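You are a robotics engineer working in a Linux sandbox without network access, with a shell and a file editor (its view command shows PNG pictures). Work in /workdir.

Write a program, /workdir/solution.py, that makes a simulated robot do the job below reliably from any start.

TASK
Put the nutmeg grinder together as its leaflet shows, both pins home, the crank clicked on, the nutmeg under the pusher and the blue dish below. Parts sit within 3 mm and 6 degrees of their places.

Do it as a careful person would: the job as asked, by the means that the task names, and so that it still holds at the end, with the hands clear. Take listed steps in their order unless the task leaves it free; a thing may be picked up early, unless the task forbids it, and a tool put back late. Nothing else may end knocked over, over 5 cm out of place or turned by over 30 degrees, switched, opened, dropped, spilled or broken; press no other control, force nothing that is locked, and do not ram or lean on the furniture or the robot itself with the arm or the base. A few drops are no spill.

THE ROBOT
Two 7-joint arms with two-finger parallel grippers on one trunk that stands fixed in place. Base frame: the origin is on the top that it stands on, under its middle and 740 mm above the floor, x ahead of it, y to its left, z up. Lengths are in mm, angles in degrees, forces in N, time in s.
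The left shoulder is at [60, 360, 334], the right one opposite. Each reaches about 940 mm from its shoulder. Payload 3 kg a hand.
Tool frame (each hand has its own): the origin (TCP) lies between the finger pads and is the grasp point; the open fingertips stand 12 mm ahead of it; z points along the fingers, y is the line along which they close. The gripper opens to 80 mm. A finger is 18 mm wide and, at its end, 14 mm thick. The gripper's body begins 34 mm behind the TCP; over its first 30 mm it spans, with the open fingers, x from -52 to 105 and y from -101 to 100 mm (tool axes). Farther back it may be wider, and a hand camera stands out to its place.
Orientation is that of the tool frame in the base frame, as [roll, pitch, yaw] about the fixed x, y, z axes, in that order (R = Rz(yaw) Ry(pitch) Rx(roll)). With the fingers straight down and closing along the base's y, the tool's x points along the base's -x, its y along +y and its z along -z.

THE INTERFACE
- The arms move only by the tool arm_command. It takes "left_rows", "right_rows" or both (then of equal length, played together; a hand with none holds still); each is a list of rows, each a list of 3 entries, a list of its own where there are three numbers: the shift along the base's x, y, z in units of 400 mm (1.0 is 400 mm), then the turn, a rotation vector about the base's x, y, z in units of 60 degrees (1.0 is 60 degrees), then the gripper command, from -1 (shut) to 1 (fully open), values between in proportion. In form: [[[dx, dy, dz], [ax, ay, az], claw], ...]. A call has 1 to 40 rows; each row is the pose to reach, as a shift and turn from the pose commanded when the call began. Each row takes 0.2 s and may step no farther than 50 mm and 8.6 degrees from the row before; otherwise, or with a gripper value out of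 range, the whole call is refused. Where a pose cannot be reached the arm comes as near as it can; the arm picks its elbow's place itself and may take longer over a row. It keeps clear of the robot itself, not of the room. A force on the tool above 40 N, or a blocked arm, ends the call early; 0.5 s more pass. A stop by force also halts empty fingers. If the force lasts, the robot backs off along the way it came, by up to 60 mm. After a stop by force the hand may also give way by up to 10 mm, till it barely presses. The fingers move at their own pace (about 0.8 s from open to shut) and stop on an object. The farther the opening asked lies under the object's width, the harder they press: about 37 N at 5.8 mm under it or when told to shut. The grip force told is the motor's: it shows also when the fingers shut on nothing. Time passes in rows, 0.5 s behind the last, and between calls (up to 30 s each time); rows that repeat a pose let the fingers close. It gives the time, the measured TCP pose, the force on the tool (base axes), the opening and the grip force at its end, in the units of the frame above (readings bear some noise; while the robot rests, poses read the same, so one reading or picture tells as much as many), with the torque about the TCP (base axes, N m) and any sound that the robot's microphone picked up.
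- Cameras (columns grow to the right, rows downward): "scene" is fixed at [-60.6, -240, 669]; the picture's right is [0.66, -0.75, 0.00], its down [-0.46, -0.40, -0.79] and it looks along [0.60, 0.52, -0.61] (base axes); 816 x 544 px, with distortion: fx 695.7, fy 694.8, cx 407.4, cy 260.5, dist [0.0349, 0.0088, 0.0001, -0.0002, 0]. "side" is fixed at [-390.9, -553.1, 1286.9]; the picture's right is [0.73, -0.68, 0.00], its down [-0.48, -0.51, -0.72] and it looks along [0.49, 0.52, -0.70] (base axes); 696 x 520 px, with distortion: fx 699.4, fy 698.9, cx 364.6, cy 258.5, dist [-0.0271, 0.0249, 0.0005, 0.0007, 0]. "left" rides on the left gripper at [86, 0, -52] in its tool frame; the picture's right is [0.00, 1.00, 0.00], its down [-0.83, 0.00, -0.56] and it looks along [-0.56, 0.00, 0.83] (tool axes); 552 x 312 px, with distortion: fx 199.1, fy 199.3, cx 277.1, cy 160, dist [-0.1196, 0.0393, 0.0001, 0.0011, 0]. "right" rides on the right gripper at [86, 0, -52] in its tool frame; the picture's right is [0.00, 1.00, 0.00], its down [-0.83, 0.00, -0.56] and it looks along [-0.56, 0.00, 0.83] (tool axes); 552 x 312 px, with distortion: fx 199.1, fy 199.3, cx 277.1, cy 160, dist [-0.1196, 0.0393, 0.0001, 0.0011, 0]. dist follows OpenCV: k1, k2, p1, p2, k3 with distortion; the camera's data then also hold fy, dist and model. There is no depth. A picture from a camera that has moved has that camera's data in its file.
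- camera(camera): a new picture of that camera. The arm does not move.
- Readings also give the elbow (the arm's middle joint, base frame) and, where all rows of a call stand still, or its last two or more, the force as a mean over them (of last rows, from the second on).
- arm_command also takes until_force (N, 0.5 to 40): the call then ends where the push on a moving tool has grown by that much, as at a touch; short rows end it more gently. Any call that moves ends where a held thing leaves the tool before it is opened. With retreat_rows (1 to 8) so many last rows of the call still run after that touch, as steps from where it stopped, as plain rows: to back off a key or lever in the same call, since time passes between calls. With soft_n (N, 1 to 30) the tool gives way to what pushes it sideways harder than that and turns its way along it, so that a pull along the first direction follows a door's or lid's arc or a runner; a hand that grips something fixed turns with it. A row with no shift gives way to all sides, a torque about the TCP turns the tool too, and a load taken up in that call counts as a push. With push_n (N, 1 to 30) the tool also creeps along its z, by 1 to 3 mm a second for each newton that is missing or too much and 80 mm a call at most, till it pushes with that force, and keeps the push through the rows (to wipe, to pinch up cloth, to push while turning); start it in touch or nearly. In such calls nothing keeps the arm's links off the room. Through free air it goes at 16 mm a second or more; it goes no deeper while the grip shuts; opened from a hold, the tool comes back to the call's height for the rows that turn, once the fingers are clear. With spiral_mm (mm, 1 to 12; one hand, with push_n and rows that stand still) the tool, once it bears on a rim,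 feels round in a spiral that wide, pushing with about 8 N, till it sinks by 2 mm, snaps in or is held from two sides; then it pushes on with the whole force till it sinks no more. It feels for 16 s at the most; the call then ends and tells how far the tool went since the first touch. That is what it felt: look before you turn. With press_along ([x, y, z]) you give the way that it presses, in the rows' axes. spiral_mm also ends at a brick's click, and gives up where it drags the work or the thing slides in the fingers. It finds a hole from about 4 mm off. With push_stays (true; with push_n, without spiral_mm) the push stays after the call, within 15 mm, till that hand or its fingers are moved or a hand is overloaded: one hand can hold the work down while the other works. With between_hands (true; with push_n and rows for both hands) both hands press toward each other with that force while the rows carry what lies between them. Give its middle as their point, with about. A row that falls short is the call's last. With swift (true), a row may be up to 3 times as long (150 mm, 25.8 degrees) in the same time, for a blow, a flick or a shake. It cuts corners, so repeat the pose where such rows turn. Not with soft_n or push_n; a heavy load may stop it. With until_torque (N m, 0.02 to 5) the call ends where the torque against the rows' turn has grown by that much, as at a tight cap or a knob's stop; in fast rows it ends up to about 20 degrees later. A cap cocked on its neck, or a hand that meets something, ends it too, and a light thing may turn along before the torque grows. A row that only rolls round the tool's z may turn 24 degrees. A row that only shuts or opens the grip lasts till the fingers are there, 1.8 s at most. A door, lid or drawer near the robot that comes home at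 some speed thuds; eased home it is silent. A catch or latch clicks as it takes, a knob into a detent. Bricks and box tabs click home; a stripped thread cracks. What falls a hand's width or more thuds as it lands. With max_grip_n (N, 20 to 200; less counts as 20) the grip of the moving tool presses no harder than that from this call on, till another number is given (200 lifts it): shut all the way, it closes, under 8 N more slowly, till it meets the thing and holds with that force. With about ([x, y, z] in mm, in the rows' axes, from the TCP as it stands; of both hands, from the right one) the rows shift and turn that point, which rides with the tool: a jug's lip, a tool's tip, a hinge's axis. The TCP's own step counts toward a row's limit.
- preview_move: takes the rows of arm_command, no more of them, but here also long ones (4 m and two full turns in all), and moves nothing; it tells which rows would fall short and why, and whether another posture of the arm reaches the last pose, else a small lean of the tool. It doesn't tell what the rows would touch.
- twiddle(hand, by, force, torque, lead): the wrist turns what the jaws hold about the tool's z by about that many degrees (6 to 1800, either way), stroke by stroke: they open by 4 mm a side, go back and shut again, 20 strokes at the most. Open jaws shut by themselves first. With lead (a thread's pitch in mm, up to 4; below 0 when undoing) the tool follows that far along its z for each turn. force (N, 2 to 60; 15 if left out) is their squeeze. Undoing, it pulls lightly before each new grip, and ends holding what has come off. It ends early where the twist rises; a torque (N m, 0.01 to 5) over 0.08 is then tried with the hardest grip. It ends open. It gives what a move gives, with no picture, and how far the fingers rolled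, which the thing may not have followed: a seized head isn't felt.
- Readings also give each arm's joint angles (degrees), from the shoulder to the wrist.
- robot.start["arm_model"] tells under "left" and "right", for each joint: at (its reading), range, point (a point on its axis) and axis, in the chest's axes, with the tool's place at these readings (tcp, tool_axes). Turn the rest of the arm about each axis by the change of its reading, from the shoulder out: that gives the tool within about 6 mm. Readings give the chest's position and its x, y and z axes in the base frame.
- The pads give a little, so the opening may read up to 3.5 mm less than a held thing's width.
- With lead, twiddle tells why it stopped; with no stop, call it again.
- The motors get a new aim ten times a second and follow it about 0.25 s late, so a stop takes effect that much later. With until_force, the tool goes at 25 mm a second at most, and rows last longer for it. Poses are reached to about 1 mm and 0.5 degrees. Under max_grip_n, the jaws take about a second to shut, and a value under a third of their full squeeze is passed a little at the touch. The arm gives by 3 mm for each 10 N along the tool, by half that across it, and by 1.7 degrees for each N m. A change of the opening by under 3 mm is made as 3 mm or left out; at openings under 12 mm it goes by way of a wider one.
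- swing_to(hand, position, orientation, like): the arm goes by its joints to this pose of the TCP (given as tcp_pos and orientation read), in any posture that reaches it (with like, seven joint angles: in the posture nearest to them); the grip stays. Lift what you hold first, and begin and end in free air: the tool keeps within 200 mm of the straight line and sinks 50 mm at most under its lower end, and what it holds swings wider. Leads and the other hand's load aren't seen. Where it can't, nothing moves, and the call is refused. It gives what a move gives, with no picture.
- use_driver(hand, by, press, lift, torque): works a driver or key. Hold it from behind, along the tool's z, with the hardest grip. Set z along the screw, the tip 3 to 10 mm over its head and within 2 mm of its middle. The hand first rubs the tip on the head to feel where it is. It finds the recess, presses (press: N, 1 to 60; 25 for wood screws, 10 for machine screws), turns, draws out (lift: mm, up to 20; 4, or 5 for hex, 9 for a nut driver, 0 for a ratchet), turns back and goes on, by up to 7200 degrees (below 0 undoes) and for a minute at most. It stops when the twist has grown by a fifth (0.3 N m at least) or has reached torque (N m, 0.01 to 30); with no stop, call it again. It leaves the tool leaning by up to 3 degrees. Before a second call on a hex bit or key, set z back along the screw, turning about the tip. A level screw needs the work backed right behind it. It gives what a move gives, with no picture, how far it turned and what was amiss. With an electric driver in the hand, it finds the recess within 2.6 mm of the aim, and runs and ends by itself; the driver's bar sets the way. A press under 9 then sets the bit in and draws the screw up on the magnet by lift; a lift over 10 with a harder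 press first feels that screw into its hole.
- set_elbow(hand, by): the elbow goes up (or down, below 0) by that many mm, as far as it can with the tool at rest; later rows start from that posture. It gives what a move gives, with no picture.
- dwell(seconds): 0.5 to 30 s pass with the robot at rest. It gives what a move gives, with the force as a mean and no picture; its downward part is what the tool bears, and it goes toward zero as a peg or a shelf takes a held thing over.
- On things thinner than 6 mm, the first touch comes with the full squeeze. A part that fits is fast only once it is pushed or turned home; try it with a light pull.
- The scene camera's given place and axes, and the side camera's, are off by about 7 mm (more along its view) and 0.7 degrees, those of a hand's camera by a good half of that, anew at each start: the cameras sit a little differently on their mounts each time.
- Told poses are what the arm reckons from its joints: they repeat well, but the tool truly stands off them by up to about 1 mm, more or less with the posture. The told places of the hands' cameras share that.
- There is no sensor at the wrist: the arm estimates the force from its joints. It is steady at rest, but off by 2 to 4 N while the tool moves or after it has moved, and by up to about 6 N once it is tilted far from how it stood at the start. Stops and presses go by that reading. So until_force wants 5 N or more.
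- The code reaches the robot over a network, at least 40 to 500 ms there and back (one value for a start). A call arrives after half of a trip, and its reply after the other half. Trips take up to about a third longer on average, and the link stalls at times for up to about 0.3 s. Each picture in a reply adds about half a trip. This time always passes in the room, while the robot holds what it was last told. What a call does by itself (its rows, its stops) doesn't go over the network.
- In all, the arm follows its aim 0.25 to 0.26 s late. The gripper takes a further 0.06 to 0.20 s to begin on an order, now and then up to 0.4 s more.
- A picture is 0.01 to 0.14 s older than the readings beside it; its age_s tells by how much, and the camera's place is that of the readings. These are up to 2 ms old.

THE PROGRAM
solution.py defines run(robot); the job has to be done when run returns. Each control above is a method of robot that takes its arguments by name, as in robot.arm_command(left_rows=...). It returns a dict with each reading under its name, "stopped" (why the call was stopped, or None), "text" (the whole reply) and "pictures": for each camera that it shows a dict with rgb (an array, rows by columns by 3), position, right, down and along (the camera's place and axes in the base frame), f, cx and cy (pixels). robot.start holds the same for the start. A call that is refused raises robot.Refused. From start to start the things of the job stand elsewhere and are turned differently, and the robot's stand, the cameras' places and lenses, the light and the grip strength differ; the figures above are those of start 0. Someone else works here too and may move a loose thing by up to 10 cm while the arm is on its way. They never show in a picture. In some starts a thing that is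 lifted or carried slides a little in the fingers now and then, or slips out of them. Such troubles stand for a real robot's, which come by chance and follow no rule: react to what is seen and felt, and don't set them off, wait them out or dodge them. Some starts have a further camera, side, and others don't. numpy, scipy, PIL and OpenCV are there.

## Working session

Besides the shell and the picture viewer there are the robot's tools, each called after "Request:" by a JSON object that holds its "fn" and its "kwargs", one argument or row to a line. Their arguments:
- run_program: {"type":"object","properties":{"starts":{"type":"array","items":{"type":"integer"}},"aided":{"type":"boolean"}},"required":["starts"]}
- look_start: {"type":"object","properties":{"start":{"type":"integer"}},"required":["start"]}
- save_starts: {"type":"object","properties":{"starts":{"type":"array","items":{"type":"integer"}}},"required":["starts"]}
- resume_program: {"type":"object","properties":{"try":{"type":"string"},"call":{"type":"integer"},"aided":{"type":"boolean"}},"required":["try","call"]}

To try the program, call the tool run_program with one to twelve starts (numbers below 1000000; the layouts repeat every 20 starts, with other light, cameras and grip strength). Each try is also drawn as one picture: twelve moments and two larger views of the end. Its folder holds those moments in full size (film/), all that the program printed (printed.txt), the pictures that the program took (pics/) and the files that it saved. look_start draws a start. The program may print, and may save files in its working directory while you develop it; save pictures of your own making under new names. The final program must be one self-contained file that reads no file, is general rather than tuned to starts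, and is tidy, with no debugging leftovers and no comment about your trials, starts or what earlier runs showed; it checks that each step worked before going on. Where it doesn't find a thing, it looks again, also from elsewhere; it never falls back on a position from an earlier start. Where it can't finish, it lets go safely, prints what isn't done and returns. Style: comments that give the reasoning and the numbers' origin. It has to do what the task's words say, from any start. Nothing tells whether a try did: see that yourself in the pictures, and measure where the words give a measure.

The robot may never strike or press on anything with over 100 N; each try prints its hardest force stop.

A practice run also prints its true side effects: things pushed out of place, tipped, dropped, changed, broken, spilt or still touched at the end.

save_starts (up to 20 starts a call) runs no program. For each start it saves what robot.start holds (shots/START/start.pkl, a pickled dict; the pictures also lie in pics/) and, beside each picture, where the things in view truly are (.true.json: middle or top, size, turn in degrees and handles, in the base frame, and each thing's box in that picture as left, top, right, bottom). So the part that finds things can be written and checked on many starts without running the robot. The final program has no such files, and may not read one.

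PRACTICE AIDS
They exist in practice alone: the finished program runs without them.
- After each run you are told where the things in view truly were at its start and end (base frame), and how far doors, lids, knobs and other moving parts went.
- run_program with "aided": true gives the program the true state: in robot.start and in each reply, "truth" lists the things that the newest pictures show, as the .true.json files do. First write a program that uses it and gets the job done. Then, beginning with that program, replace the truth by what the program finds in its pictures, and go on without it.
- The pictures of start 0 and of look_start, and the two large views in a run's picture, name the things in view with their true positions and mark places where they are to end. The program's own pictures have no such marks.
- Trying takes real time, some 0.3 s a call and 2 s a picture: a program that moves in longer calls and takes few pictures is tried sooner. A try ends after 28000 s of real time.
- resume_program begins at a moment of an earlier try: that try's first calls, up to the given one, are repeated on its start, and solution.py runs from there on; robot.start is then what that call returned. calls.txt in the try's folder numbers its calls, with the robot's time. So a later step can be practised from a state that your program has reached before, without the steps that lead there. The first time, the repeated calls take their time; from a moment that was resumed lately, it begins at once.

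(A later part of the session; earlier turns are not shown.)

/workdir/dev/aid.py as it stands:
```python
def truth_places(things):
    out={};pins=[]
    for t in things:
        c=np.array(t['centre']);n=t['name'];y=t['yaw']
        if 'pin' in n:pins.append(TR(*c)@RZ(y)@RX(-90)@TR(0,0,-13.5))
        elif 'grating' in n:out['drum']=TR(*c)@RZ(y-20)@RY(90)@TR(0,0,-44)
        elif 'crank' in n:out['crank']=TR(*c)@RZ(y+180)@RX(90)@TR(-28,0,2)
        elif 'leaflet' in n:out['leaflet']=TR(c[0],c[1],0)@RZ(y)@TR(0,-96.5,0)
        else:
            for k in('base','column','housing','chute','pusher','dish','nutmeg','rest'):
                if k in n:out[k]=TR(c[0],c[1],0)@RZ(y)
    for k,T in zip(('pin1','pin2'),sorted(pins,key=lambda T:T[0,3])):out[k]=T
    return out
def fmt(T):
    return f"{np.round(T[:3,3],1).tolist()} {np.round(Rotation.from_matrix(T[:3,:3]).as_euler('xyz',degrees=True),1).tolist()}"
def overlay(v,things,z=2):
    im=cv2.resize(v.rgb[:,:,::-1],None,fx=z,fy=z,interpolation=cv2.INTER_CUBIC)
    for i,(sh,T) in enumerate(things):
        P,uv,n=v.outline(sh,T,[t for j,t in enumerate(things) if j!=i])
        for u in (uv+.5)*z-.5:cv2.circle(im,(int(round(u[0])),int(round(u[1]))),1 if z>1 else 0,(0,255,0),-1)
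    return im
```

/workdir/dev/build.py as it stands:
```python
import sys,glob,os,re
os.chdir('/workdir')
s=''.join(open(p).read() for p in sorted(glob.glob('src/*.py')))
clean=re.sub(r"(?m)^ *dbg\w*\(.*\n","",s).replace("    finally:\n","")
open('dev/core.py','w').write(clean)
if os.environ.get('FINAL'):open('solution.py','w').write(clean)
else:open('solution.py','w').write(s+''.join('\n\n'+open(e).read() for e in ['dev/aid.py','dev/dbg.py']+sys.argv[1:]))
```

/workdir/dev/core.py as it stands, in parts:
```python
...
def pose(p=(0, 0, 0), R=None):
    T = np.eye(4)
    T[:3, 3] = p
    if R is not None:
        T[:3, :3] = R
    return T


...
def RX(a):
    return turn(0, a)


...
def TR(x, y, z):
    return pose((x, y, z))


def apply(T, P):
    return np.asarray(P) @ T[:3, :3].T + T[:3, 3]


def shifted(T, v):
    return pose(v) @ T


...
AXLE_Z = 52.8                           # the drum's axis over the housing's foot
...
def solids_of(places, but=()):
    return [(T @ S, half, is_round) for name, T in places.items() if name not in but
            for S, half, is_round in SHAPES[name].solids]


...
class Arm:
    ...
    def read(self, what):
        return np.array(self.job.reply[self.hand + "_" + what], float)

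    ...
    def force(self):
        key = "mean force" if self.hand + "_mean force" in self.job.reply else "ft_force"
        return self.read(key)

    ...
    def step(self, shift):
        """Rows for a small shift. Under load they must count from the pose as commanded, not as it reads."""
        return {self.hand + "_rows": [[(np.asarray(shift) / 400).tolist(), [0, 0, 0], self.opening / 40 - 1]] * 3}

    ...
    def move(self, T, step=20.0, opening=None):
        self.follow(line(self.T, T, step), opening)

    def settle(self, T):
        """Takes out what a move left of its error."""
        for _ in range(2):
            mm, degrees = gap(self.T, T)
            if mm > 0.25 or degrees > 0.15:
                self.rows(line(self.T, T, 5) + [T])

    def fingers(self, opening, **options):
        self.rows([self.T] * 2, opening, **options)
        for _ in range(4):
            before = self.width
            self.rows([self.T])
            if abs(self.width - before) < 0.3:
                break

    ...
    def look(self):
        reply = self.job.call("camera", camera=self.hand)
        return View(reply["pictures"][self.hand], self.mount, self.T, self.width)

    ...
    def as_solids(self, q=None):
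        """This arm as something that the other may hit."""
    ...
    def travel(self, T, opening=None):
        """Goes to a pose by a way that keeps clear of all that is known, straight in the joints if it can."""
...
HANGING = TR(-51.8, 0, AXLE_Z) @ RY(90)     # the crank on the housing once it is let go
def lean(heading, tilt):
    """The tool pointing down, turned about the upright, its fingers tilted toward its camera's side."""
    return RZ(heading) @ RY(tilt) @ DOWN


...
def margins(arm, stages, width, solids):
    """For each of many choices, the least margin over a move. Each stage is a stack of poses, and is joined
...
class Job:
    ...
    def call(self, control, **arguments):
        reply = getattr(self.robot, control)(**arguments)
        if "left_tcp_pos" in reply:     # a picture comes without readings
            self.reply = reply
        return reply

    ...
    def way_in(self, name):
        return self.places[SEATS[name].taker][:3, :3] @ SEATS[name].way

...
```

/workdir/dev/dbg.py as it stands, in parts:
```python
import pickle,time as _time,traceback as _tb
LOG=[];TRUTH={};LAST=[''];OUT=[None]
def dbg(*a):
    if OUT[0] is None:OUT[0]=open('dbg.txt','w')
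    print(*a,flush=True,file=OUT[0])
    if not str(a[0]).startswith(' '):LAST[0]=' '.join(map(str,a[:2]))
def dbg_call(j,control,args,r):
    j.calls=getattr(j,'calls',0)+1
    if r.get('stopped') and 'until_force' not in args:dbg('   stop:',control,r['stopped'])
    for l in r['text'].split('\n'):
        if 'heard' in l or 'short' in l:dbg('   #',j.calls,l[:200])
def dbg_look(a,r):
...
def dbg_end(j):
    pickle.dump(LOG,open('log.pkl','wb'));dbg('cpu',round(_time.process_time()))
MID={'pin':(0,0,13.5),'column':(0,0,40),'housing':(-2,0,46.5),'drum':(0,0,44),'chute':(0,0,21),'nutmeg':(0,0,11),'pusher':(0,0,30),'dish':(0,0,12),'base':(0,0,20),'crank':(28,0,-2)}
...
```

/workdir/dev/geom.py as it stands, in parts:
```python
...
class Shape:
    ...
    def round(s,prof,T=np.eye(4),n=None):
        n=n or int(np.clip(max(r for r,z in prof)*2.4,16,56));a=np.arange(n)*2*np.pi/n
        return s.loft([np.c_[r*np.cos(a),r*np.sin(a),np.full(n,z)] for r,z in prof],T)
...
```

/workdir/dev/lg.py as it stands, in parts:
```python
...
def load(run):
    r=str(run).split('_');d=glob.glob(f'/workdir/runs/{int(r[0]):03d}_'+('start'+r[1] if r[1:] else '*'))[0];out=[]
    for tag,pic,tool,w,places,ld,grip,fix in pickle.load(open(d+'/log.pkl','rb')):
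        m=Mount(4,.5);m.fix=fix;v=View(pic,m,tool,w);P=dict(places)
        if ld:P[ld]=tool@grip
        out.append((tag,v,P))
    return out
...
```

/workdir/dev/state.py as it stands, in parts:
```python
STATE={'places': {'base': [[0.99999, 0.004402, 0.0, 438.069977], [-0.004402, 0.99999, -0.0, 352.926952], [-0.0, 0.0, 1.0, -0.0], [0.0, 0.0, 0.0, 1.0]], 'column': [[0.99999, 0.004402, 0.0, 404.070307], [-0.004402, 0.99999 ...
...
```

View /workdir/runs/033_start2/film.png

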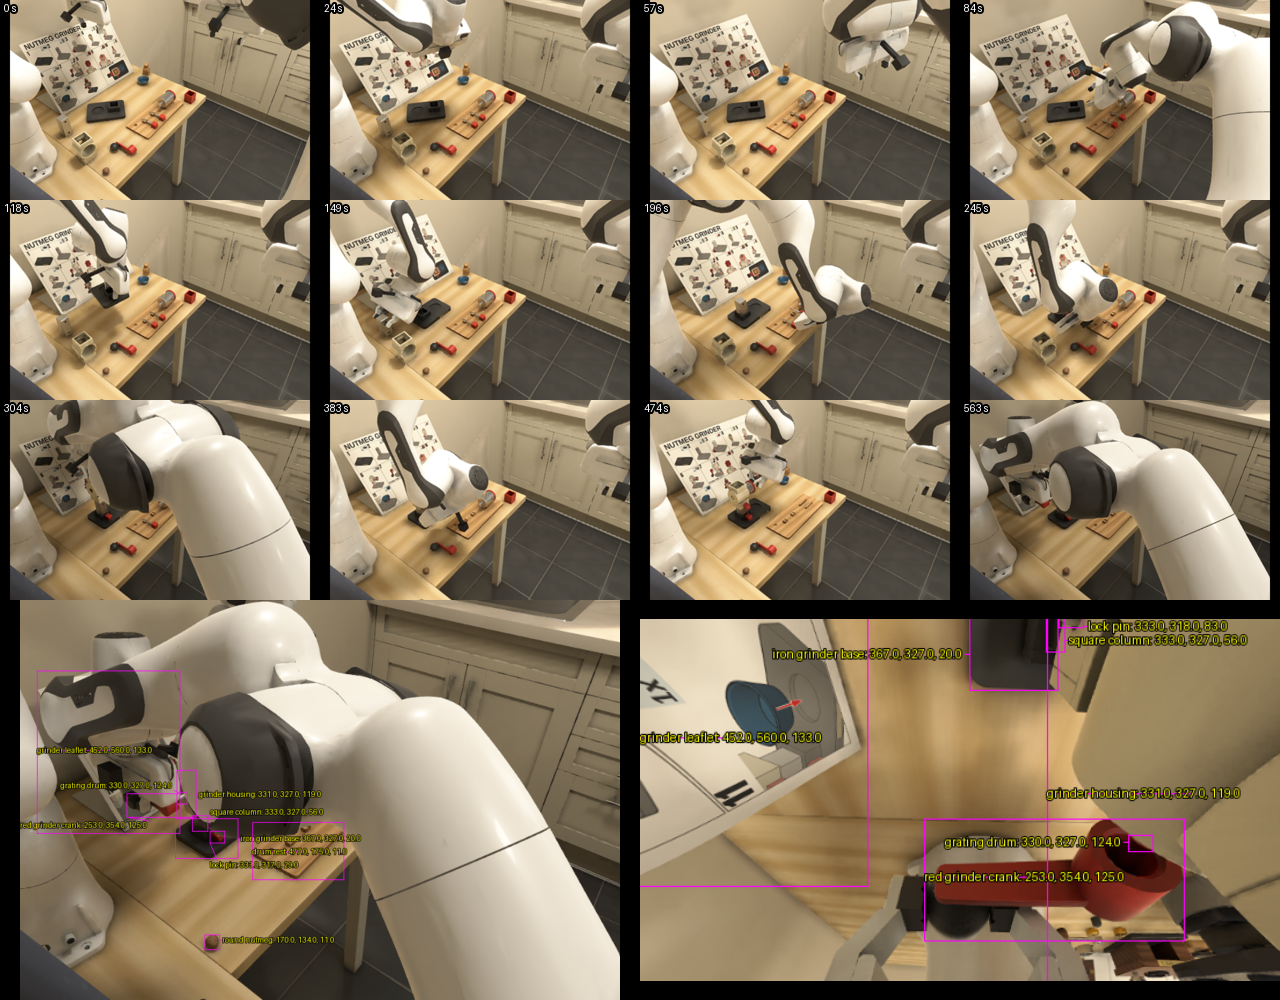

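```bash
cd /workdir; tail -4 runs/033_start2/calls.txt | cut -c1-600; ls runs/033_start2; cat dev/exp6.py; cat dev/t5.py; cat dev/lg.py
```

```text
354 557.8 s camera
355 559.1 s arm_command
356 560.2 s arm_command
357 562.7 s arm_command
calls.txt
dbg.txt
film
film.png
log.pkl
pics
printed.txt
solution.py
def run(robot):
    j=Job(robot);j.places={}
    j.right.travel(j.right.parking);j.left.move(shifted(j.left.T,[0,-60,40]));j.left.travel(j.left.parking)
    rng=np.random.default_rng(1);out=[]
    for arm,N in((j.right,420),(j.left,200)):
        n=0
        sh=j.left.chain.shoulder
        while n<N:
            T=TR(rng.uniform(150,330),rng.uniform(100,540),rng.uniform(15,170))@lean(rng.uniform(0,360),rng.uniform(-45,45))
            q,room=arm.chain.solve(T)
            if room[0]<3:continue
            B=placed(T,HAND)
            if B[:,2].min()<8:continue
            if arm is j.right:B=np.vstack([B,arm.links(q[0])])
            d=distance(B[None],[(pose(sh*[1,1,0]+[0,0,200]),np.array([70,70,200]),True)],200,False)[0]
            if not -25<d<45:continue
            qs=np.linspace(arm.read('joint angles'),q[0],8)[1:]
            now=arm.T;rows=[]
            for S in list(arm.chain.frames(qs)[3][:-1])+[T]:
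                rows.append([((S[:3,3]-now[:3,3])/400).tolist(),(untwist(S@inv(now))[3:]/60).tolist(),1])
            try:r=robot.preview_move(**{arm.hand+'_rows':rows});t=r['text']
            except robot.Refused as e:t='REFUSED '+str(e)
            out.append((arm.hand,T,q[0],d,t));n+=1
    pickle.dump((out,j.left.read('joint angles'),j.right.read('joint angles')),open('prev.pkl','wb'))
from sv import *
C=pickle.load(open('cal20.pkl','rb'))
def cal(s):
    d,fix,w=C[s];V,P=survey(d);m=V[0].mount;m.fix=fix.copy();m.kept=fix.copy();m.weight=w.copy();return V,P
if __name__=='__main__':
    ims=[]
    for s in range(20):
        V,P=cal(s);im=V[1].rgb[:,100:-70,::-1].copy();cv2.putText(im,str(s),(5,20),0,.7,(255,0,255),2);ims.append(im)
    cv2.imwrite('/workdir/pics/a.png',np.vstack([np.hstack(ims[k:k+5]) for k in range(0,20,5)]))
    ims=[]
    for s in range(20):
        st=pickle.load(open(f'/workdir/shots/{s}/start.pkl','rb'));v=View(st['pictures']['scene'],Mount(1,1));P=cal(s)[1]
        g=np.stack(np.meshgrid(np.arange(-215,215,1.1),[0],np.arange(310,-5,-1.1),indexing='ij'),-1)[:,0].transpose(1,0,2)
        uv=v.pixels(apply(inv(v.T)@P['leaflet']@RX(-30),g)).astype(np.float32)
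        im=cv2.remap(v.rgb[:,:,::-1],uv[...,0],uv[...,1],cv2.INTER_CUBIC);cv2.putText(im,str(s),(5,20),0,.7,(255,0,255),2);ims.append(im)
    cv2.imwrite('/workdir/pics/b.png',np.vstack([np.hstack(ims[k:k+5]) for k in range(0,20,5)]))
import sys;sys.path.insert(0,'/workdir/dev')
from core import *
exec(open('/workdir/dev/aid.py').read())
import pickle,glob
def load(run):
    r=str(run).split('_');d=glob.glob(f'/workdir/runs/{int(r[0]):03d}_'+('start'+r[1] if r[1:] else '*'))[0];out=[]
    for tag,pic,tool,w,places,ld,grip,fix in pickle.load(open(d+'/log.pkl','rb')):
        m=Mount(4,.5);m.fix=fix;v=View(pic,m,tool,w);P=dict(places)
        if ld:P[ld]=tool@grip
        out.append((tag,v,P))
    return out
if __name__=='__main__':
    L=load(sys.argv[1])
    if len(sys.argv)<3:print([(i,l[0][:20]) for i,l in enumerate(L)])
    else:
        z=float(sys.argv[3]) if len(sys.argv)>3 else 1.4
        ims=[]
        for i in map(int,sys.argv[2].split(',')):
            tag,v,P=L[i];im=overlay(v,[(SHAPES[k],T) for k,T in P.items()],2) if len(sys.argv)<5 else cv2.resize(v.rgb[:,:,::-1],None,fx=2,fy=2,interpolation=cv2.INTER_CUBIC)
            im=cv2.resize(im[:,150:-150],None,fx=z/2,fy=z/2,interpolation=cv2.INTER_AREA);cv2.putText(im,f'{i} {tag}',(5,20),0,.6,(255,0,255),2);ims.append(im)
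        n=3 if z<1.6 else 2
        while len(ims)%n and len(ims)>n:ims.append(ims[0]*0)
        cv2.imwrite('/workdir/pics/a.png',np.vstack([np.hstack(ims[k:k+n]) for k in range(0,len(ims),n)]))
```

View /workdir/runs/033_start5/film.png

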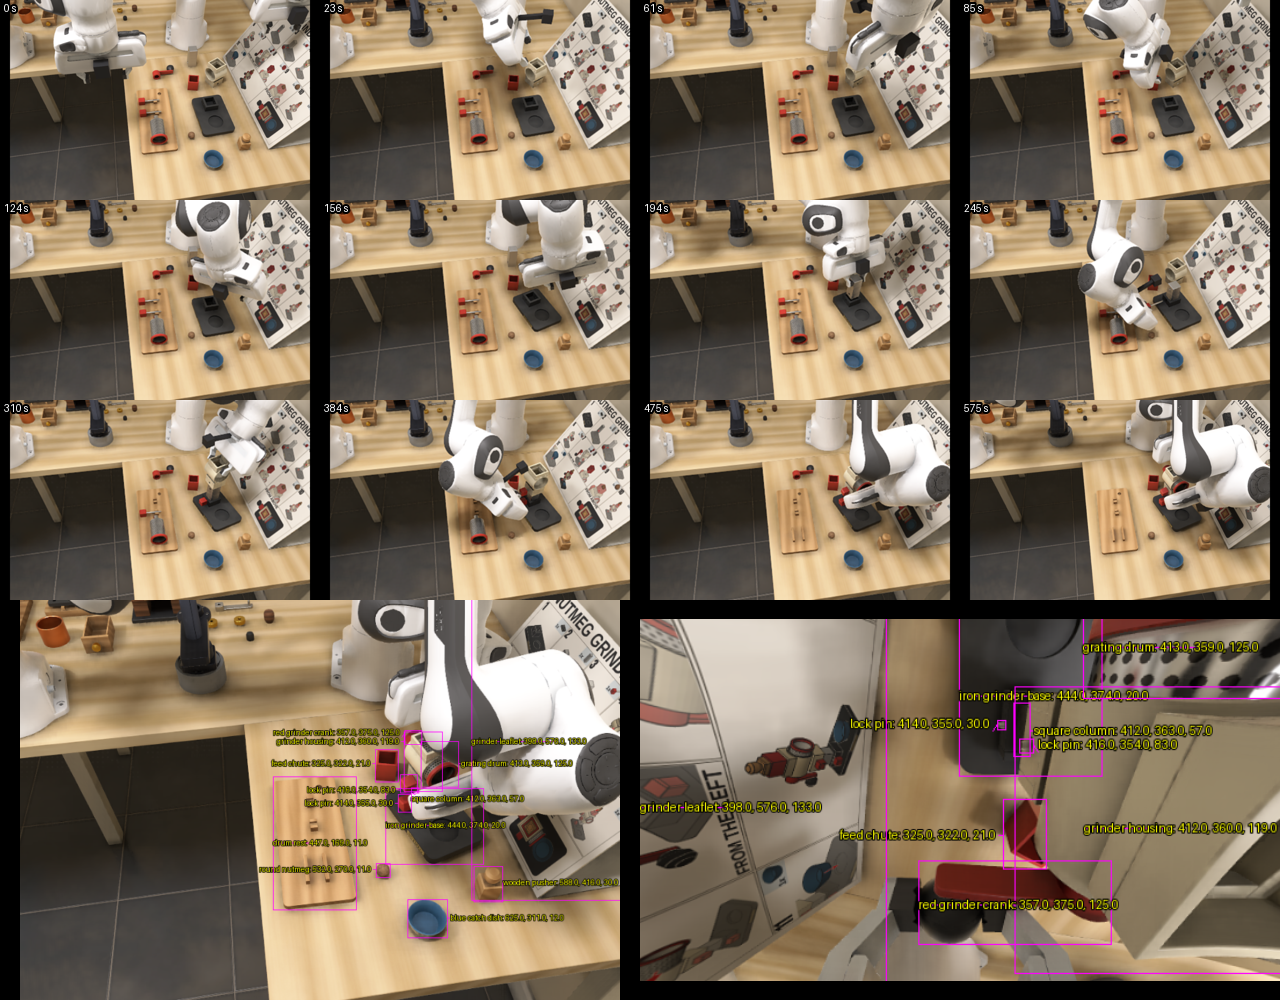

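```bash
cd /workdir; cat dev/mkstate.py; cut -c1-200 dev/state.py; cat dev/exp4.py; tail -5 runs/033_start5/calls.txt
```

```text
import sys,pickle,glob,numpy as np
run=int(sys.argv[1]);d=glob.glob(f'/workdir/runs/{run:03d}_*')[0]
tag,pic,tool,w,places,ld,grip,fix=pickle.load(open(d+'/log.pkl','rb'))[-1]
st=pickle.load(open('/workdir/shots/0/start.pkl','rb'))
def J(x):
    if isinstance(x,dict):return {k:J(v) for k,v in x.items()}
    if isinstance(x,np.ndarray):return x.round(6).tolist()
    if isinstance(x,(list,tuple)):return [J(v) for v in x]
    return x
open('/workdir/dev/state.py','w').write(f"""STATE={J(dict(places=places,fix=fix,model=st['arm_model']))}
def resumed(robot):
    robot.start.setdefault('arm_model',STATE['model']);robot.start.setdefault('chest position',[0,0,334])
    j=Job(robot);j.places={{k:np.array(v) for k,v in STATE['places'].items()}};m=j.L.mount;m.fix=np.array(STATE['fix']);m.kept=m.fix.copy();m.weight=np.diag(1/np.array([.2,.2,.3,.06,.06,.06])**2)
    return j
""")
STATE={'places': {'base': [[0.99999, 0.004402, 0.0, 438.069977], [-0.004402, 0.99999, -0.0, 352.926952], [-0.0, 0.0, 1.0, -0.0], [0.0, 0.0, 0.0, 1.0]], 'column': [[0.99999, 0.004402, 0.0, 404.070307],
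def resumed(robot):
    robot.start.setdefault('arm_model',STATE['model']);robot.start.setdefault('chest position',[0,0,334])
    j=Job(robot);j.places={k:np.array(v) for k,v in STATE['places'].items()};m=j.L.mount;m.fix=np.array(STATE['fix']);m.kept=m.fix.copy();m.weight=np.diag(1/np.array([.2,.2,.3,.06,.06,.06])**2)
    return j
def run(robot):
    j=Job(robot);L=j.L;R=j.R;truth={}
    def note():
        for t in j.reply.get('truth',[]):truth[t['name'],tuple(np.round(t['centre'],-1))]=t
    note();j.places={}
    try:
        R.travel(TR(460,-260,320)@DOWN)
        L.move(shifted(L.T,[0,-60,max(0,310-L.T[2,3])]))
        for x,y,az in((250,170,-20),(440,150,-90),(620,170,-170),(620,350,-180),(440,350,-110),(260,360,0)):
            T=lean(az,34);T[:3,3]=np.array([x,y,350])-(T@CAM)[:3,3]
            try:L.travel(T)
            except Trouble as e:print(x,y,e);continue
            j.look(L,'survey');note()
    finally:
        pickle.dump(j.log,open('log.pkl','wb'));pickle.dump(list(truth.values()),open('truth.pkl','wb'))
390 569.3 s arm_command
391 570.5 s arm_command
392 571.7 s arm_command
393 572.8 s arm_command
394 574.8 s arm_command
```

```bash
cd /workdir; python3 - <<'E'
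p='dev/dbg.py';s=open(p).read()
s=s.replace("""    j.calls=getattr(j,'calls',0)+1
""","""    j.calls=getattr(j,'calls',0)+1
    STATES[j.calls]=_copy.deepcopy(dict(job={k:v for k,v in vars(j).items() if k not in('robot','reply','arms','left','right')},
        arms=[{k:(vars(v) if k=='mount' else v) for k,v in vars(a).items() if k not in('job','robot','chain','other')} for a in j.arms],q=[a.read('joint angles') for a in j.arms]))
""").replace("import pickle,time as _time,traceback as _tb","import pickle,time as _time,traceback as _tb,copy as _copy\nSTATES={}")
s=s.replace("pickle.dump(LOG,open('log.pkl','wb'));","pickle.dump(LOG,open('log.pkl','wb'));pickle.dump(STATES,open('states.pkl','wb'));")
open(p,'w').write(s)
open('dev/res.py','w').write('''# python3 dev/res.py RUN_START CALL  -> dev/state.py with resumed(robot)
import sys,pickle,glob,os,numpy as np
r,s=sys.argv[1].split('_');n=int(sys.argv[2]);d=f'/workdir/runs/{int(r):03d}_start{s}'
st=pickle.load(open(f'/workdir/shots/{int(s)%20}/start.pkl','rb'))
if os.path.exists(d+'/states.pkl'):
    S=pickle.load(open(d+'/states.pkl','rb'));x=S.get(n+1,S[n])
    for a,b in zip(x['arms'],S[n]['arms']):a['opening']=b['opening']
    x['job']['calls']=n
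else:
    L=[l for l in pickle.load(open(d+'/log.pkl','rb')) if int(l[0].split()[0])<=n];tag,pic,tool,w,places,ld,grip,fix=L[-1]
    W=np.diag(1/np.array([.2,.2,.3,.06,.06,.06])**2);fx=sorted({tuple(l[7]) for l in L[12:]},key=lambda f:f!=tuple(fix));hand=sys.argv[3]
    arms=[dict(mount=dict(fix=np.array(f),kept=np.array(f),weight=W)) for f in fx];arms[0].update(load=ld,grip=grip,taken=grip,held_width=w,opening=0.)
    x=dict(job=dict(places=places,calls=n),arms=arms if hand=='left' else arms[::-1])
x['model']=st['arm_model']
open('/workdir/dev/state.py','w').write(f"""STATE=pickle.loads(bytes.fromhex('{pickle.dumps(x).hex()}'))
def resumed(robot):
    robot.start.setdefault('arm_model',STATE['model']);robot.start.setdefault('chest position',[0,0,334])
    j=Job(robot);vars(j).update(STATE['job'])
    for a,b in zip(j.arms,STATE['arms']):
        b=dict(b);vars(a.mount).update(b.pop('mount'));vars(a).update(b)
    return j
""")
''')
open('dev/e.py','w').write('''
def tr(j,arm):
    arm.look()
    for t in TRUTH['now'] or []:
        if any(k in t['name'] for k in('crank','drum m','grating','housing','column')):dbg('    T',t['name'],t['centre'],t['yaw'])
def run(robot):
    j=resumed(robot);L,R=j.arms;L.opening=30
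    j.built=['base','column','pin1','housing','pin2','drum']
    try:
        way=j.way_in('crank')
        R.fingers(R.held_width+10);R.load=None;tr(j,R)
        R.move(R.T@TR(0,0,-40),8);tr(j,R)
        j.places['crank']=j.places['housing']@HANGING
        frame=j.places['housing']@TR(-51.8,0,AXLE_Z)
        ch=[(frame@RX(roll)@lean(h,side*tilt)@TR(-9*side,0,-12),abs(roll)/60+abs(tilt-40)/20,(roll,h,tilt)) for roll in range(-90,91,15) for h,side in((180,1),(0,-1)) for tilt in range(15,76,5)]
        T=np.array([c[0] for c in ch]);costs=np.array([c[1] for c in ch])
        m=margins(R,[T,pose(-way*25)@T],0,solids_of(j.places,but=['crank'])+L.as_solids())
        k=np.where(m>0,m-costs,m-99).argmax();dbg(m[k],ch[k][2]);T=T[k]
        R.travel(shifted(T,-way*25),0);tr(j,R)
        L.move(shifted(L.T,-way*22),4)
        R.move(shifted(T,-way*5),4);R.settle(shifted(T,-way*5))
        f0,g0=R.force()@way,L.force()@way
        for _ in range(22):
            r=j.call('arm_command',**R.step(way),**L.step(-way))
            dbg(round(f0-R.force()@way,1),round(L.force()@way-g0,1),apply(inv(frame),(R.T@TR(0,0,12))[:3,3]).round(1),apply(inv(frame),(L.T@TR(0,0,12))[:3,3]).round(1))
            if 'snap' in r['text'] or f0-R.force()@way>32:break
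        j.call('arm_command',**R.step(-way*5),**L.step(way*5));tr(j,R)
        L.move(shifted(L.T,way*25),4);R.move(shifted(R.T,-way*25),4);tr(j,R);tr(j,L)
    finally:dbg_end(j)
''')
E
python3 dev/res.py 33_5 394 right; python3 dev/build.py dev/state.py dev/e.py
```

```text
(no output)
```

Request:
{"fn": "resume_program", "kwargs": {
  "try": "033_start5",
  "call": 394,
  "aided": true
}}

```text
start 5: the program crashed; ended at 594 s after 12 calls; force stops 0; side effects: grater drum is still touched; grater crank is still touched; picture: runs/034_start5/film.png
truly, at the start (base frame, mm): iron grinder base middle [465.0, 355.0, 20.0], turned 2.0 degrees; square column middle [209.0, 343.0, 40.0], turned 177.0 degrees; lock pin middle [382.0, 156.0, 19.0], turned -2.0 degrees; grinder housing middle [313.0, 404.0, 47.0], turned -64.0 degrees; lock pin middle [432.0, 155.0, 19.0], turned -2.0 degrees; grating drum middle [507.0, 167.0, 39.0], turned -161.0 degrees; feed chute middle [325.0, 322.0, 21.0], turned 75.0 degrees; round nutmeg middle [532.0, 270.0, 11.0], turned 108.0 degrees; wooden pusher middle [588.0, 416.0, 30.0], turned -3.0 degrees; blue catch dish middle [625.0, 311.0, 12.0], turned -129.0 degrees; red grinder crank middle [246.0, 227.0, 14.0], turned -91.0 degrees; grinder leaflet middle [398.0, 576.0, 133.0], turned 2.0 degrees; drum rest middle [447.0, 169.0, 11.0], turned -2.0 degrees
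truly, at the end (base frame, mm): iron grinder base middle [444.0, 374.0, 20.0], turned 17.0 degrees; square column middle [411.0, 365.0, 56.0], turned 16.0 degrees; lock pin middle [414.0, 356.0, 29.0], turned 15.0 degrees; grinder housing middle [407.0, 364.0, 119.0], turned 16.0 degrees; lock pin middle [414.0, 356.0, 83.0], turned 16.0 degrees; grating drum middle [407.0, 364.0, 126.0], turned -139.0 degrees; feed chute middle [325.0, 322.0, 21.0], turned 75.0 degrees; round nutmeg middle [532.0, 270.0, 11.0], turned 108.0 degrees; wooden pusher middle [588.0, 416.0, 30.0], turned -3.0 degrees; blue catch dish middle [625.0, 311.0, 12.0], turned -129.0 degrees; red grinder crank middle [365.0, 351.0, 86.0], turned -157.0 degrees; grinder leaflet middle [398.0, 576.0, 133.0], turned 2.0 degrees; drum rest middle [447.0, 169.0, 11.0], turned -2.0 degrees
Traceback (most recent call last):
  File "solution.py", line 1781, in run
    R.move(shifted(T,-way*5),4);R.settle(shifted(T,-way*5))
    ~~~~~~^^^^^^^^^^^^^^^^^^^^^
  File "solution.py", line 859, in move
    self.follow(line(self.T, T, step), opening)
    ~~~~~~~~~~~^^^^^^^^^^^^^^^^^^^^^^^^^^^^^^^^
  File "solution.py", line 855, in follow
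    raise Trouble(f"the {self.hand} arm did not get where it was sent ({reply['stopped'] or 'out of reach'})")
<run_path>.Trouble: the right arm did not get where it was sent (out of reach)
```

```bash
cd /workdir; cut -c1-260 runs/034_start5/dbg.txt; cat runs/034_start5/calls.txt | tail -13; python3 dev/lg.py 34_5 0,1,2 1.5
```

```text
  [look 0 call 397 t 577]
    T square column [413.0, 365.0, 57.0] 17.0
    T grinder housing [415.0, 365.0, 119.0] 17.0
    T grating drum [417.0, 366.0, 125.0] 90.0
    T red grinder crank [359.0, 376.0, 117.0] -76.0
  [look 1 call 399 t 578]
    T square column [411.0, 364.0, 56.0] 17.0
    T grinder housing [408.0, 363.0, 119.0] 17.0
    T grating drum [410.0, 364.0, 124.0] 103.0
    T red grinder crank [359.0, 344.0, 94.0] 143.0
8.0 (0, 0, 35)
   way right 3 89
   elbow right [ 14.   1. -18.   2.  16.  -6.  -8.] 589.3
   elbow right [ 14.   1. -18.   2.  16.  -6.  -8.] 590.2
  [look 2 call 404 t 590]
    T square column [412.0, 365.0, 56.0] 17.0
    T grinder housing [410.0, 364.0, 119.0] 18.0
    T grating drum [409.0, 364.0, 124.0] 97.0
    T red grinder crank [363.0, 344.0, 90.0] -167.0
cpu 3
394 574.8 s arm_command
395 576.0 s arm_command
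396 576.7 s arm_command
397 576.8 s camera
398 578.4 s arm_command
399 578.5 s camera
400 584.2 s arm_command
401 586.9 s arm_command
402 589.3 s arm_command
403 590.2 s set_elbow
404 590.2 s camera
405 592.0 s arm_command
406 593.6 s arm_command
```

View /workdir/pics/a.png

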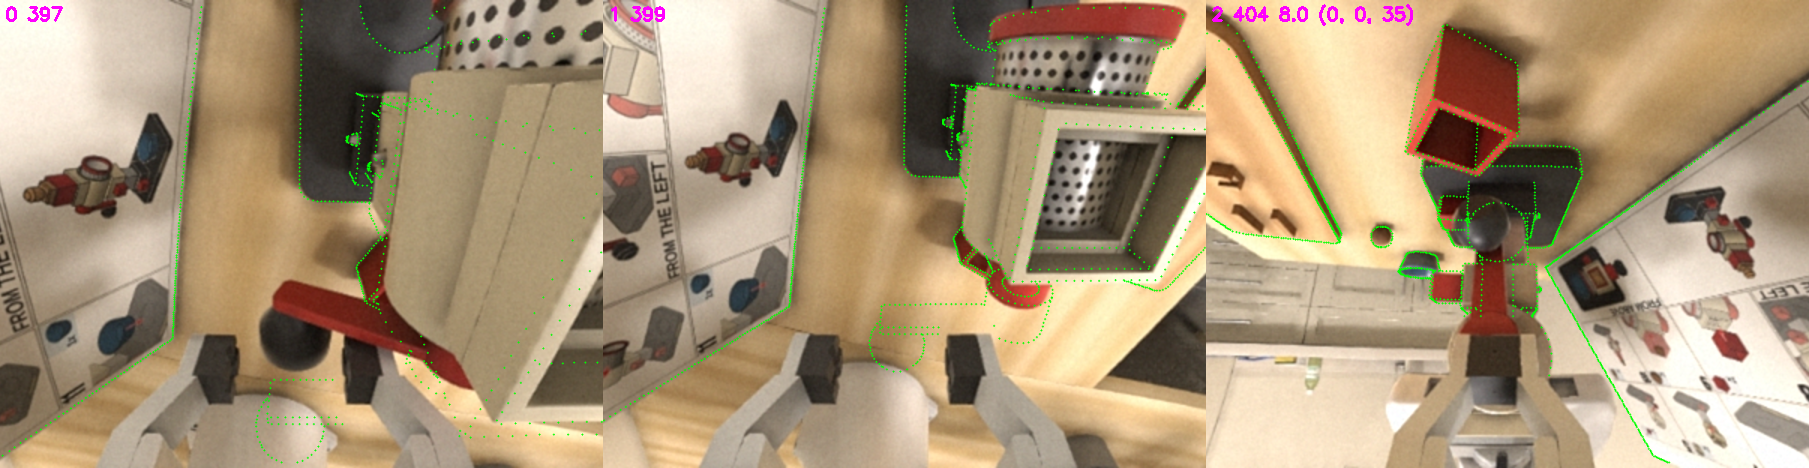

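```bash
cd /workdir; python3 - <<'E'
import cv2,glob
im=cv2.imread('runs/034_start5/film.png');cv2.imwrite('pics/b.png',im[600:])
print(sorted(glob.glob('runs/034_start5/film/*')),sorted(glob.glob('runs/034_start5/pics/*'))[-8:])
E
cat runs/034_start5/pics/*right*.true.json 2>/dev/null | head -30
```

```text
['runs/034_start5/film/00_0s.png', 'runs/034_start5/film/01_23s.png', 'runs/034_start5/film/02_61s.png', 'runs/034_start5/film/03_85s.png', 'runs/034_start5/film/04_124s.png', 'runs/034_start5/film/05_156s.png', 'runs/034_start5/film/06_206s.png', 'runs/034_start5/film/07_264s.png', 'runs/034_start5/film/08_327s.png', 'runs/034_start5/film/09_406s.png', 'runs/034_start5/film/10_501s.png', 'runs/034_start5/film/11_594s.png'] ['runs/034_start5/pics/441_right.json', 'runs/034_start5/pics/441_right.png', 'runs/034_start5/pics/443_right.json', 'runs/034_start5/pics/443_right.png', 'runs/034_start5/pics/449_right.json', 'runs/034_start5/pics/449_right.png']
```

View /workdir/pics/b.png

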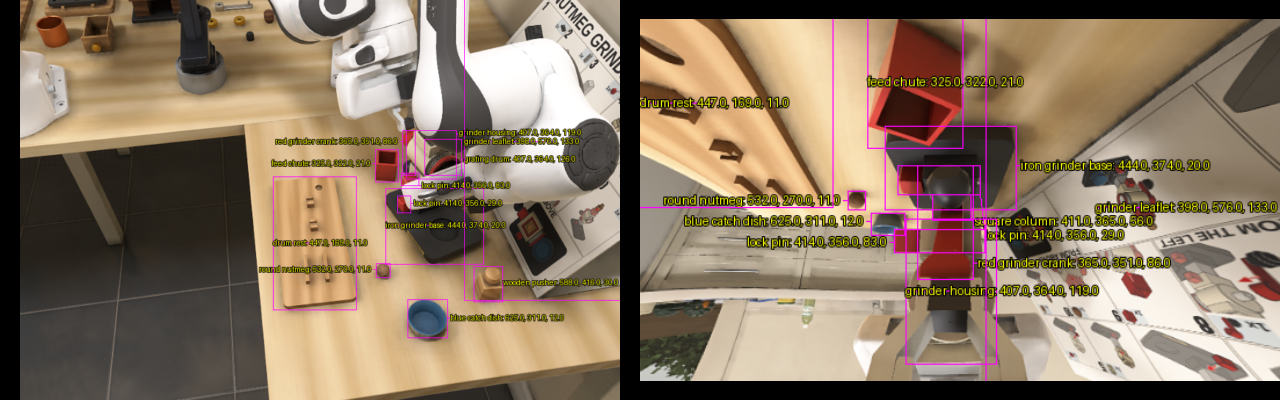

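```bash
cd /workdir; sed -n '372,380p' runs/033_start5/calls.txt; cat > dev/e.py <<'E'
def tr(j,arm):
    arm.look()
    dbg('    T',[(t['name'][-6:],t['centre'],t['yaw']) for t in TRUTH['now'] or [] if any(k in t['name'] for k in('crank','grating','housing'))])
def run(robot):
    j=resumed(robot);L,R=j.arms;L.opening=30
    j.built=['base','column','pin1','housing','pin2','drum']
    try:
        way=j.way_in('crank');tr(j,R)
        f0,g0,m0=R.force(),L.force(),R.read('moment');P={a:a.T[:3,3] for a in j.arms};H=j.places['housing']
        for _ in range(24):
            rows={}
            for a,w in((R,way),(L,-way)):
                off=P[a]-a.T[:3,3];off-=way*(off@way)
                rows.update(a.step(w+off))
            r=j.call('arm_command',**rows)
            dbg(((R.force()-f0)@H[:3,:3]).round(1),((L.force()-g0)@H[:3,:3]).round(1),((R.read('moment')-m0)@H[:3,:3]).round(2),fmt(inv(H)@R.T@R.grip),((L.T[:3,3]-P[L])@H[:3,:3]).round(1))
            if _%5==4:tr(j,R)
            if 'snap' in r['text'] or (f0-R.force())@way>32:break
        tr(j,R)
    finally:dbg_end(j)
E
python3 dev/res.py 33_5 376 right; python3 dev/build.py dev/state.py dev/e.py
```

```text
372 546.9 s arm_command
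373 547.9 s arm_command
374 548.8 s arm_command
375 549.8 s arm_command
376 553.0 s arm_command
377 554.1 s arm_command
378 555.3 s arm_command
379 556.5 s arm_command
380 557.6 s arm_command
```

Request:
{"fn": "resume_program", "kwargs": {
  "try": "033_start5",
  "call": 376,
  "aided": true
}}

```text
start 5: the program ran to its end; ended at 582 s after 30 calls; force stops 1, the hardest at 42 N; side effects: grater drum is still touched; grater crank is still touched; picture: runs/035_start5/film.png
truly, at the start (base frame, mm): iron grinder base middle [465.0, 355.0, 20.0], turned 2.0 degrees; square column middle [209.0, 343.0, 40.0], turned 177.0 degrees; lock pin middle [382.0, 156.0, 19.0], turned -2.0 degrees; grinder housing middle [313.0, 404.0, 47.0], turned -64.0 degrees; lock pin middle [432.0, 155.0, 19.0], turned -2.0 degrees; grating drum middle [507.0, 167.0, 39.0], turned -161.0 degrees; feed chute middle [325.0, 322.0, 21.0], turned 75.0 degrees; round nutmeg middle [532.0, 270.0, 11.0], turned 108.0 degrees; wooden pusher middle [588.0, 416.0, 30.0], turned -3.0 degrees; blue catch dish middle [625.0, 311.0, 12.0], turned -129.0 degrees; red grinder crank middle [246.0, 227.0, 14.0], turned -91.0 degrees; grinder leaflet middle [398.0, 576.0, 133.0], turned 2.0 degrees; drum rest middle [447.0, 169.0, 11.0], turned -2.0 degrees
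truly, at the end (base frame, mm): iron grinder base middle [444.0, 374.0, 20.0], turned 17.0 degrees; square column middle [411.0, 363.0, 57.0], turned 17.0 degrees; lock pin middle [414.0, 355.0, 29.0], turned 16.0 degrees; grinder housing middle [408.0, 360.0, 119.0], turned 17.0 degrees; lock pin middle [413.0, 353.0, 83.0], turned 17.0 degrees; grating drum middle [407.0, 359.0, 125.0], turned -150.0 degrees; feed chute middle [325.0, 322.0, 21.0], turned 75.0 degrees; round nutmeg middle [532.0, 270.0, 11.0], turned 108.0 degrees; wooden pusher middle [588.0, 416.0, 30.0], turned -3.0 degrees; blue catch dish middle [625.0, 311.0, 12.0], turned -129.0 degrees; red grinder crank middle [352.0, 374.0, 124.0], turned -80.0 degrees; grinder leaflet middle [398.0, 576.0, 133.0], turned 2.0 degrees; drum rest middle [447.0, 169.0, 11.0], turned -2.0 degrees
```

```bash
cd /workdir; cut -c1-260 runs/035_start5/dbg.txt
```

```text
  [look 0 call 377 t 553]
    T [('ousing', [409.0, 364.0, 119.0], 18.0), ('g drum', [409.0, 364.0, 124.0], -61.0), (' crank', [351.0, 375.0, 125.0], -73.0)]
[-2.4  1.1 -0.6] [ 2.3  0.1 -0.1] [-0.05 -0.09 -0.08] [-52.8, -0.3, 52.6] [90.1, -0.0, 89.4] [-0.3 -0.  -0. ]
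[-2.7  1.8 -1.2] [3.9 1.  0.8] [-0.19 -0.14 -0.12] [-52.7, 0.3, 52.1] [90.1, 0.1, 89.4] [-1.1 -0.1  0.3]
[-2.7  2.2 -2.2] [ 5.4 -0.2  1.6] [-0.06  0.09 -0.19] [-52.9, 0.2, 52.3] [90.2, -0.0, 89.4] [-1.7 -0.4 -0. ]
[-4.5  2.9 -1.5] [ 6.2 -0.5  1.4] [-0.06 -0.02 -0.23] [-52.3, 0.3, 52.4] [90.2, -0.0, 89.4] [-1.7 -0.5 -0. ]
[-6.   3.9 -1.5] [ 7.6 -1.9  0.7] [-0.04 -0.01 -0.28] [-52.2, 0.3, 52.4] [90.3, -0.0, 89.3] [-2.5  0.4  0.1]
  [look 1 call 383 t 559]
    T [('ousing', [408.0, 363.0, 119.0], 17.0), ('g drum', [408.0, 363.0, 124.0], -62.0), (' crank', [350.0, 375.0, 125.0], -75.0)]
[-7.6  3.4 -0.7] [ 8.3 -2.2  0.4] [-0.02 -0.14 -0.3 ] [-51.1, 1.2, 52.5] [90.3, -0.1, 89.2] [-2.8  0.4  0.3]
[-7.4  5.6 -1. ] [ 8.2 -2.5  0.3] [-0.11 -0.03 -0.31] [-51.4, 0.1, 52.5] [90.3, -0.0, 89.3] [-3.7 -0.5  0.6]
[-8.5  5.5 -1.7] [ 9.4 -3.3  0.2] [-0.05 -0.12 -0.23] [-50.2, 0.2, 52.6] [90.3, -0.1, 89.3] [-3.9 -0.7  0.6]
[-9.1  6.1 -2. ] [12.1 -5.1  2.6] [ 0.18 -0.12 -0.21] [-49.4, 0.6, 52.6] [90.3, -0.2, 89.5] [-4.1  0.1  0.7]
[-8.9  6.2 -2.4] [13.4 -5.1  6.9] [ 0.2  -0.02 -0.27] [-49.2, 0.4, 52.9] [90.3, -0.2, 89.6] [-4.2  0.   0.6]
  [look 2 call 389 t 565]
    T [('ousing', [407.0, 361.0, 119.0], 17.0), ('g drum', [407.0, 361.0, 125.0], -60.0), (' crank', [351.0, 374.0, 125.0], -78.0)]
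[-10.5   7.8  -2.2] [14.6 -5.2  5.7] [ 0.08 -0.07 -0.28] [-48.7, 0.8, 52.7] [90.2, -0.2, 89.7] [-5.1 -0.9  1.1]
[-10.1  10.3  -2.3] [15.9 -8.1  8.4] [ 0.05 -0.05 -0.23] [-48.3, 0.4, 52.6] [90.3, -0.3, 89.8] [-4.7 -0.1  1. ]
[-13.7  11.1  -1.9] [19.8 -7.6  9.7] [ 0.01 -0.13 -0.37] [-47.9, 0.7, 52.4] [90.4, -0.3, 89.8] [-4.8 -0.3  1.1]
[-14.4  11.9  -1.3] [21.6 -8.1 12.7] [ 0.02 -0.18 -0.33] [-47.8, 0.6, 52.6] [90.4, -0.3, 89.7] [-4.5 -0.4  0.9]
[-16.2  12.3  -0.2] [23.2 -8.8 12.5] [-0.02 -0.18 -0.38] [-47.6, 0.6, 52.6] [90.4, -0.2, 89.7] [-4.5 -0.5  0.9]
  [look 3 call 395 t 571]
    T [('ousing', [407.0, 361.0, 119.0], 17.0), ('g drum', [406.0, 360.0, 125.0], -84.0), (' crank', [351.0, 374.0, 125.0], -80.0)]
[-17.1  13.5   0.4] [25.  -9.6 14.2] [-0.08 -0.11 -0.36] [-47.2, 0.8, 52.4] [90.4, -0.3, 89.7] [-4.5 -0.4  0.8]
[-17.5  16.   -0.5] [26.2 -9.7 16.3] [-0.05 -0.13 -0.34] [-47.0, 0.8, 52.1] [90.4, -0.4, 89.8] [-4.5 -0.2  0.8]
[-19.2  17.6  -0.5] [ 28.7 -10.8  18.9] [-0.11 -0.21 -0.37] [-46.7, 0.7, 52.2] [90.5, -0.4, 89.8] [-4.2 -0.2  0.6]
   stop: arm_command stopped in row 3 (left hand): the force on the tool passed its limit at 42 N (the readings are from after the stop); the commanded pose is now the measured one
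[-21.5  18.3  -0.8] [ 30.9 -12.3  18.7] [ 0.03 -0.11 -0.08] [-47.9, 1.4, 51.9] [90.6, -0.4, 89.7] [-3.1  0.2  0.6]
[-3.7  2.5 -1.8] [ 4.2 -0.6 -0.1] [ 0.02 -0.12 -0.18] [-48.0, 0.0, 52.4] [90.7, -0.4, 89.7] [-3.4  0.2  0.3]
  [look 4 call 401 t 577]
    T [('ousing', [408.0, 359.0, 119.0], 16.0), ('g drum', [407.0, 358.0, 125.0], -119.0), (' crank', [351.0, 373.0, 125.0], -80.0)]
[-5.   1.4  1.4] [ 4.8 -0.2 -1. ] [ 0.02 -0.16 -0.17] [-47.5, 0.7, 52.1] [90.7, -0.4, 89.6] [-4.1 -0.3 -0. ]
[-5.8  2.4  0.1] [ 6.  -1.6  0.3] [ 0.01 -0.12 -0.17] [-47.3, 0.5, 51.7] [90.8, -0.4, 89.6] [-4.2 -0.3  0.9]
[-7.6  2.9 -0.6] [ 8.7 -0.7  1. ] [ 0.01 -0.06 -0.26] [-47.4, 0.3, 52.0] [90.9, -0.4, 89.5] [-4.4 -0.2 -0.2]
[-8.7  3.9 -0.1] [ 8.8 -1.8  0.5] [-0.08 -0.01 -0.26] [-47.3, 0.2, 51.8] [90.9, -0.4, 89.5] [-4.7  0.2 -0. ]
  [look 5 call 406 t 582]
    T [('ousing', [408.0, 360.0, 119.0], 17.0), ('g drum', [407.0, 359.0, 125.0], -150.0), (' crank', [352.0, 374.0, 124.0], -80.0)]
cpu 1
```

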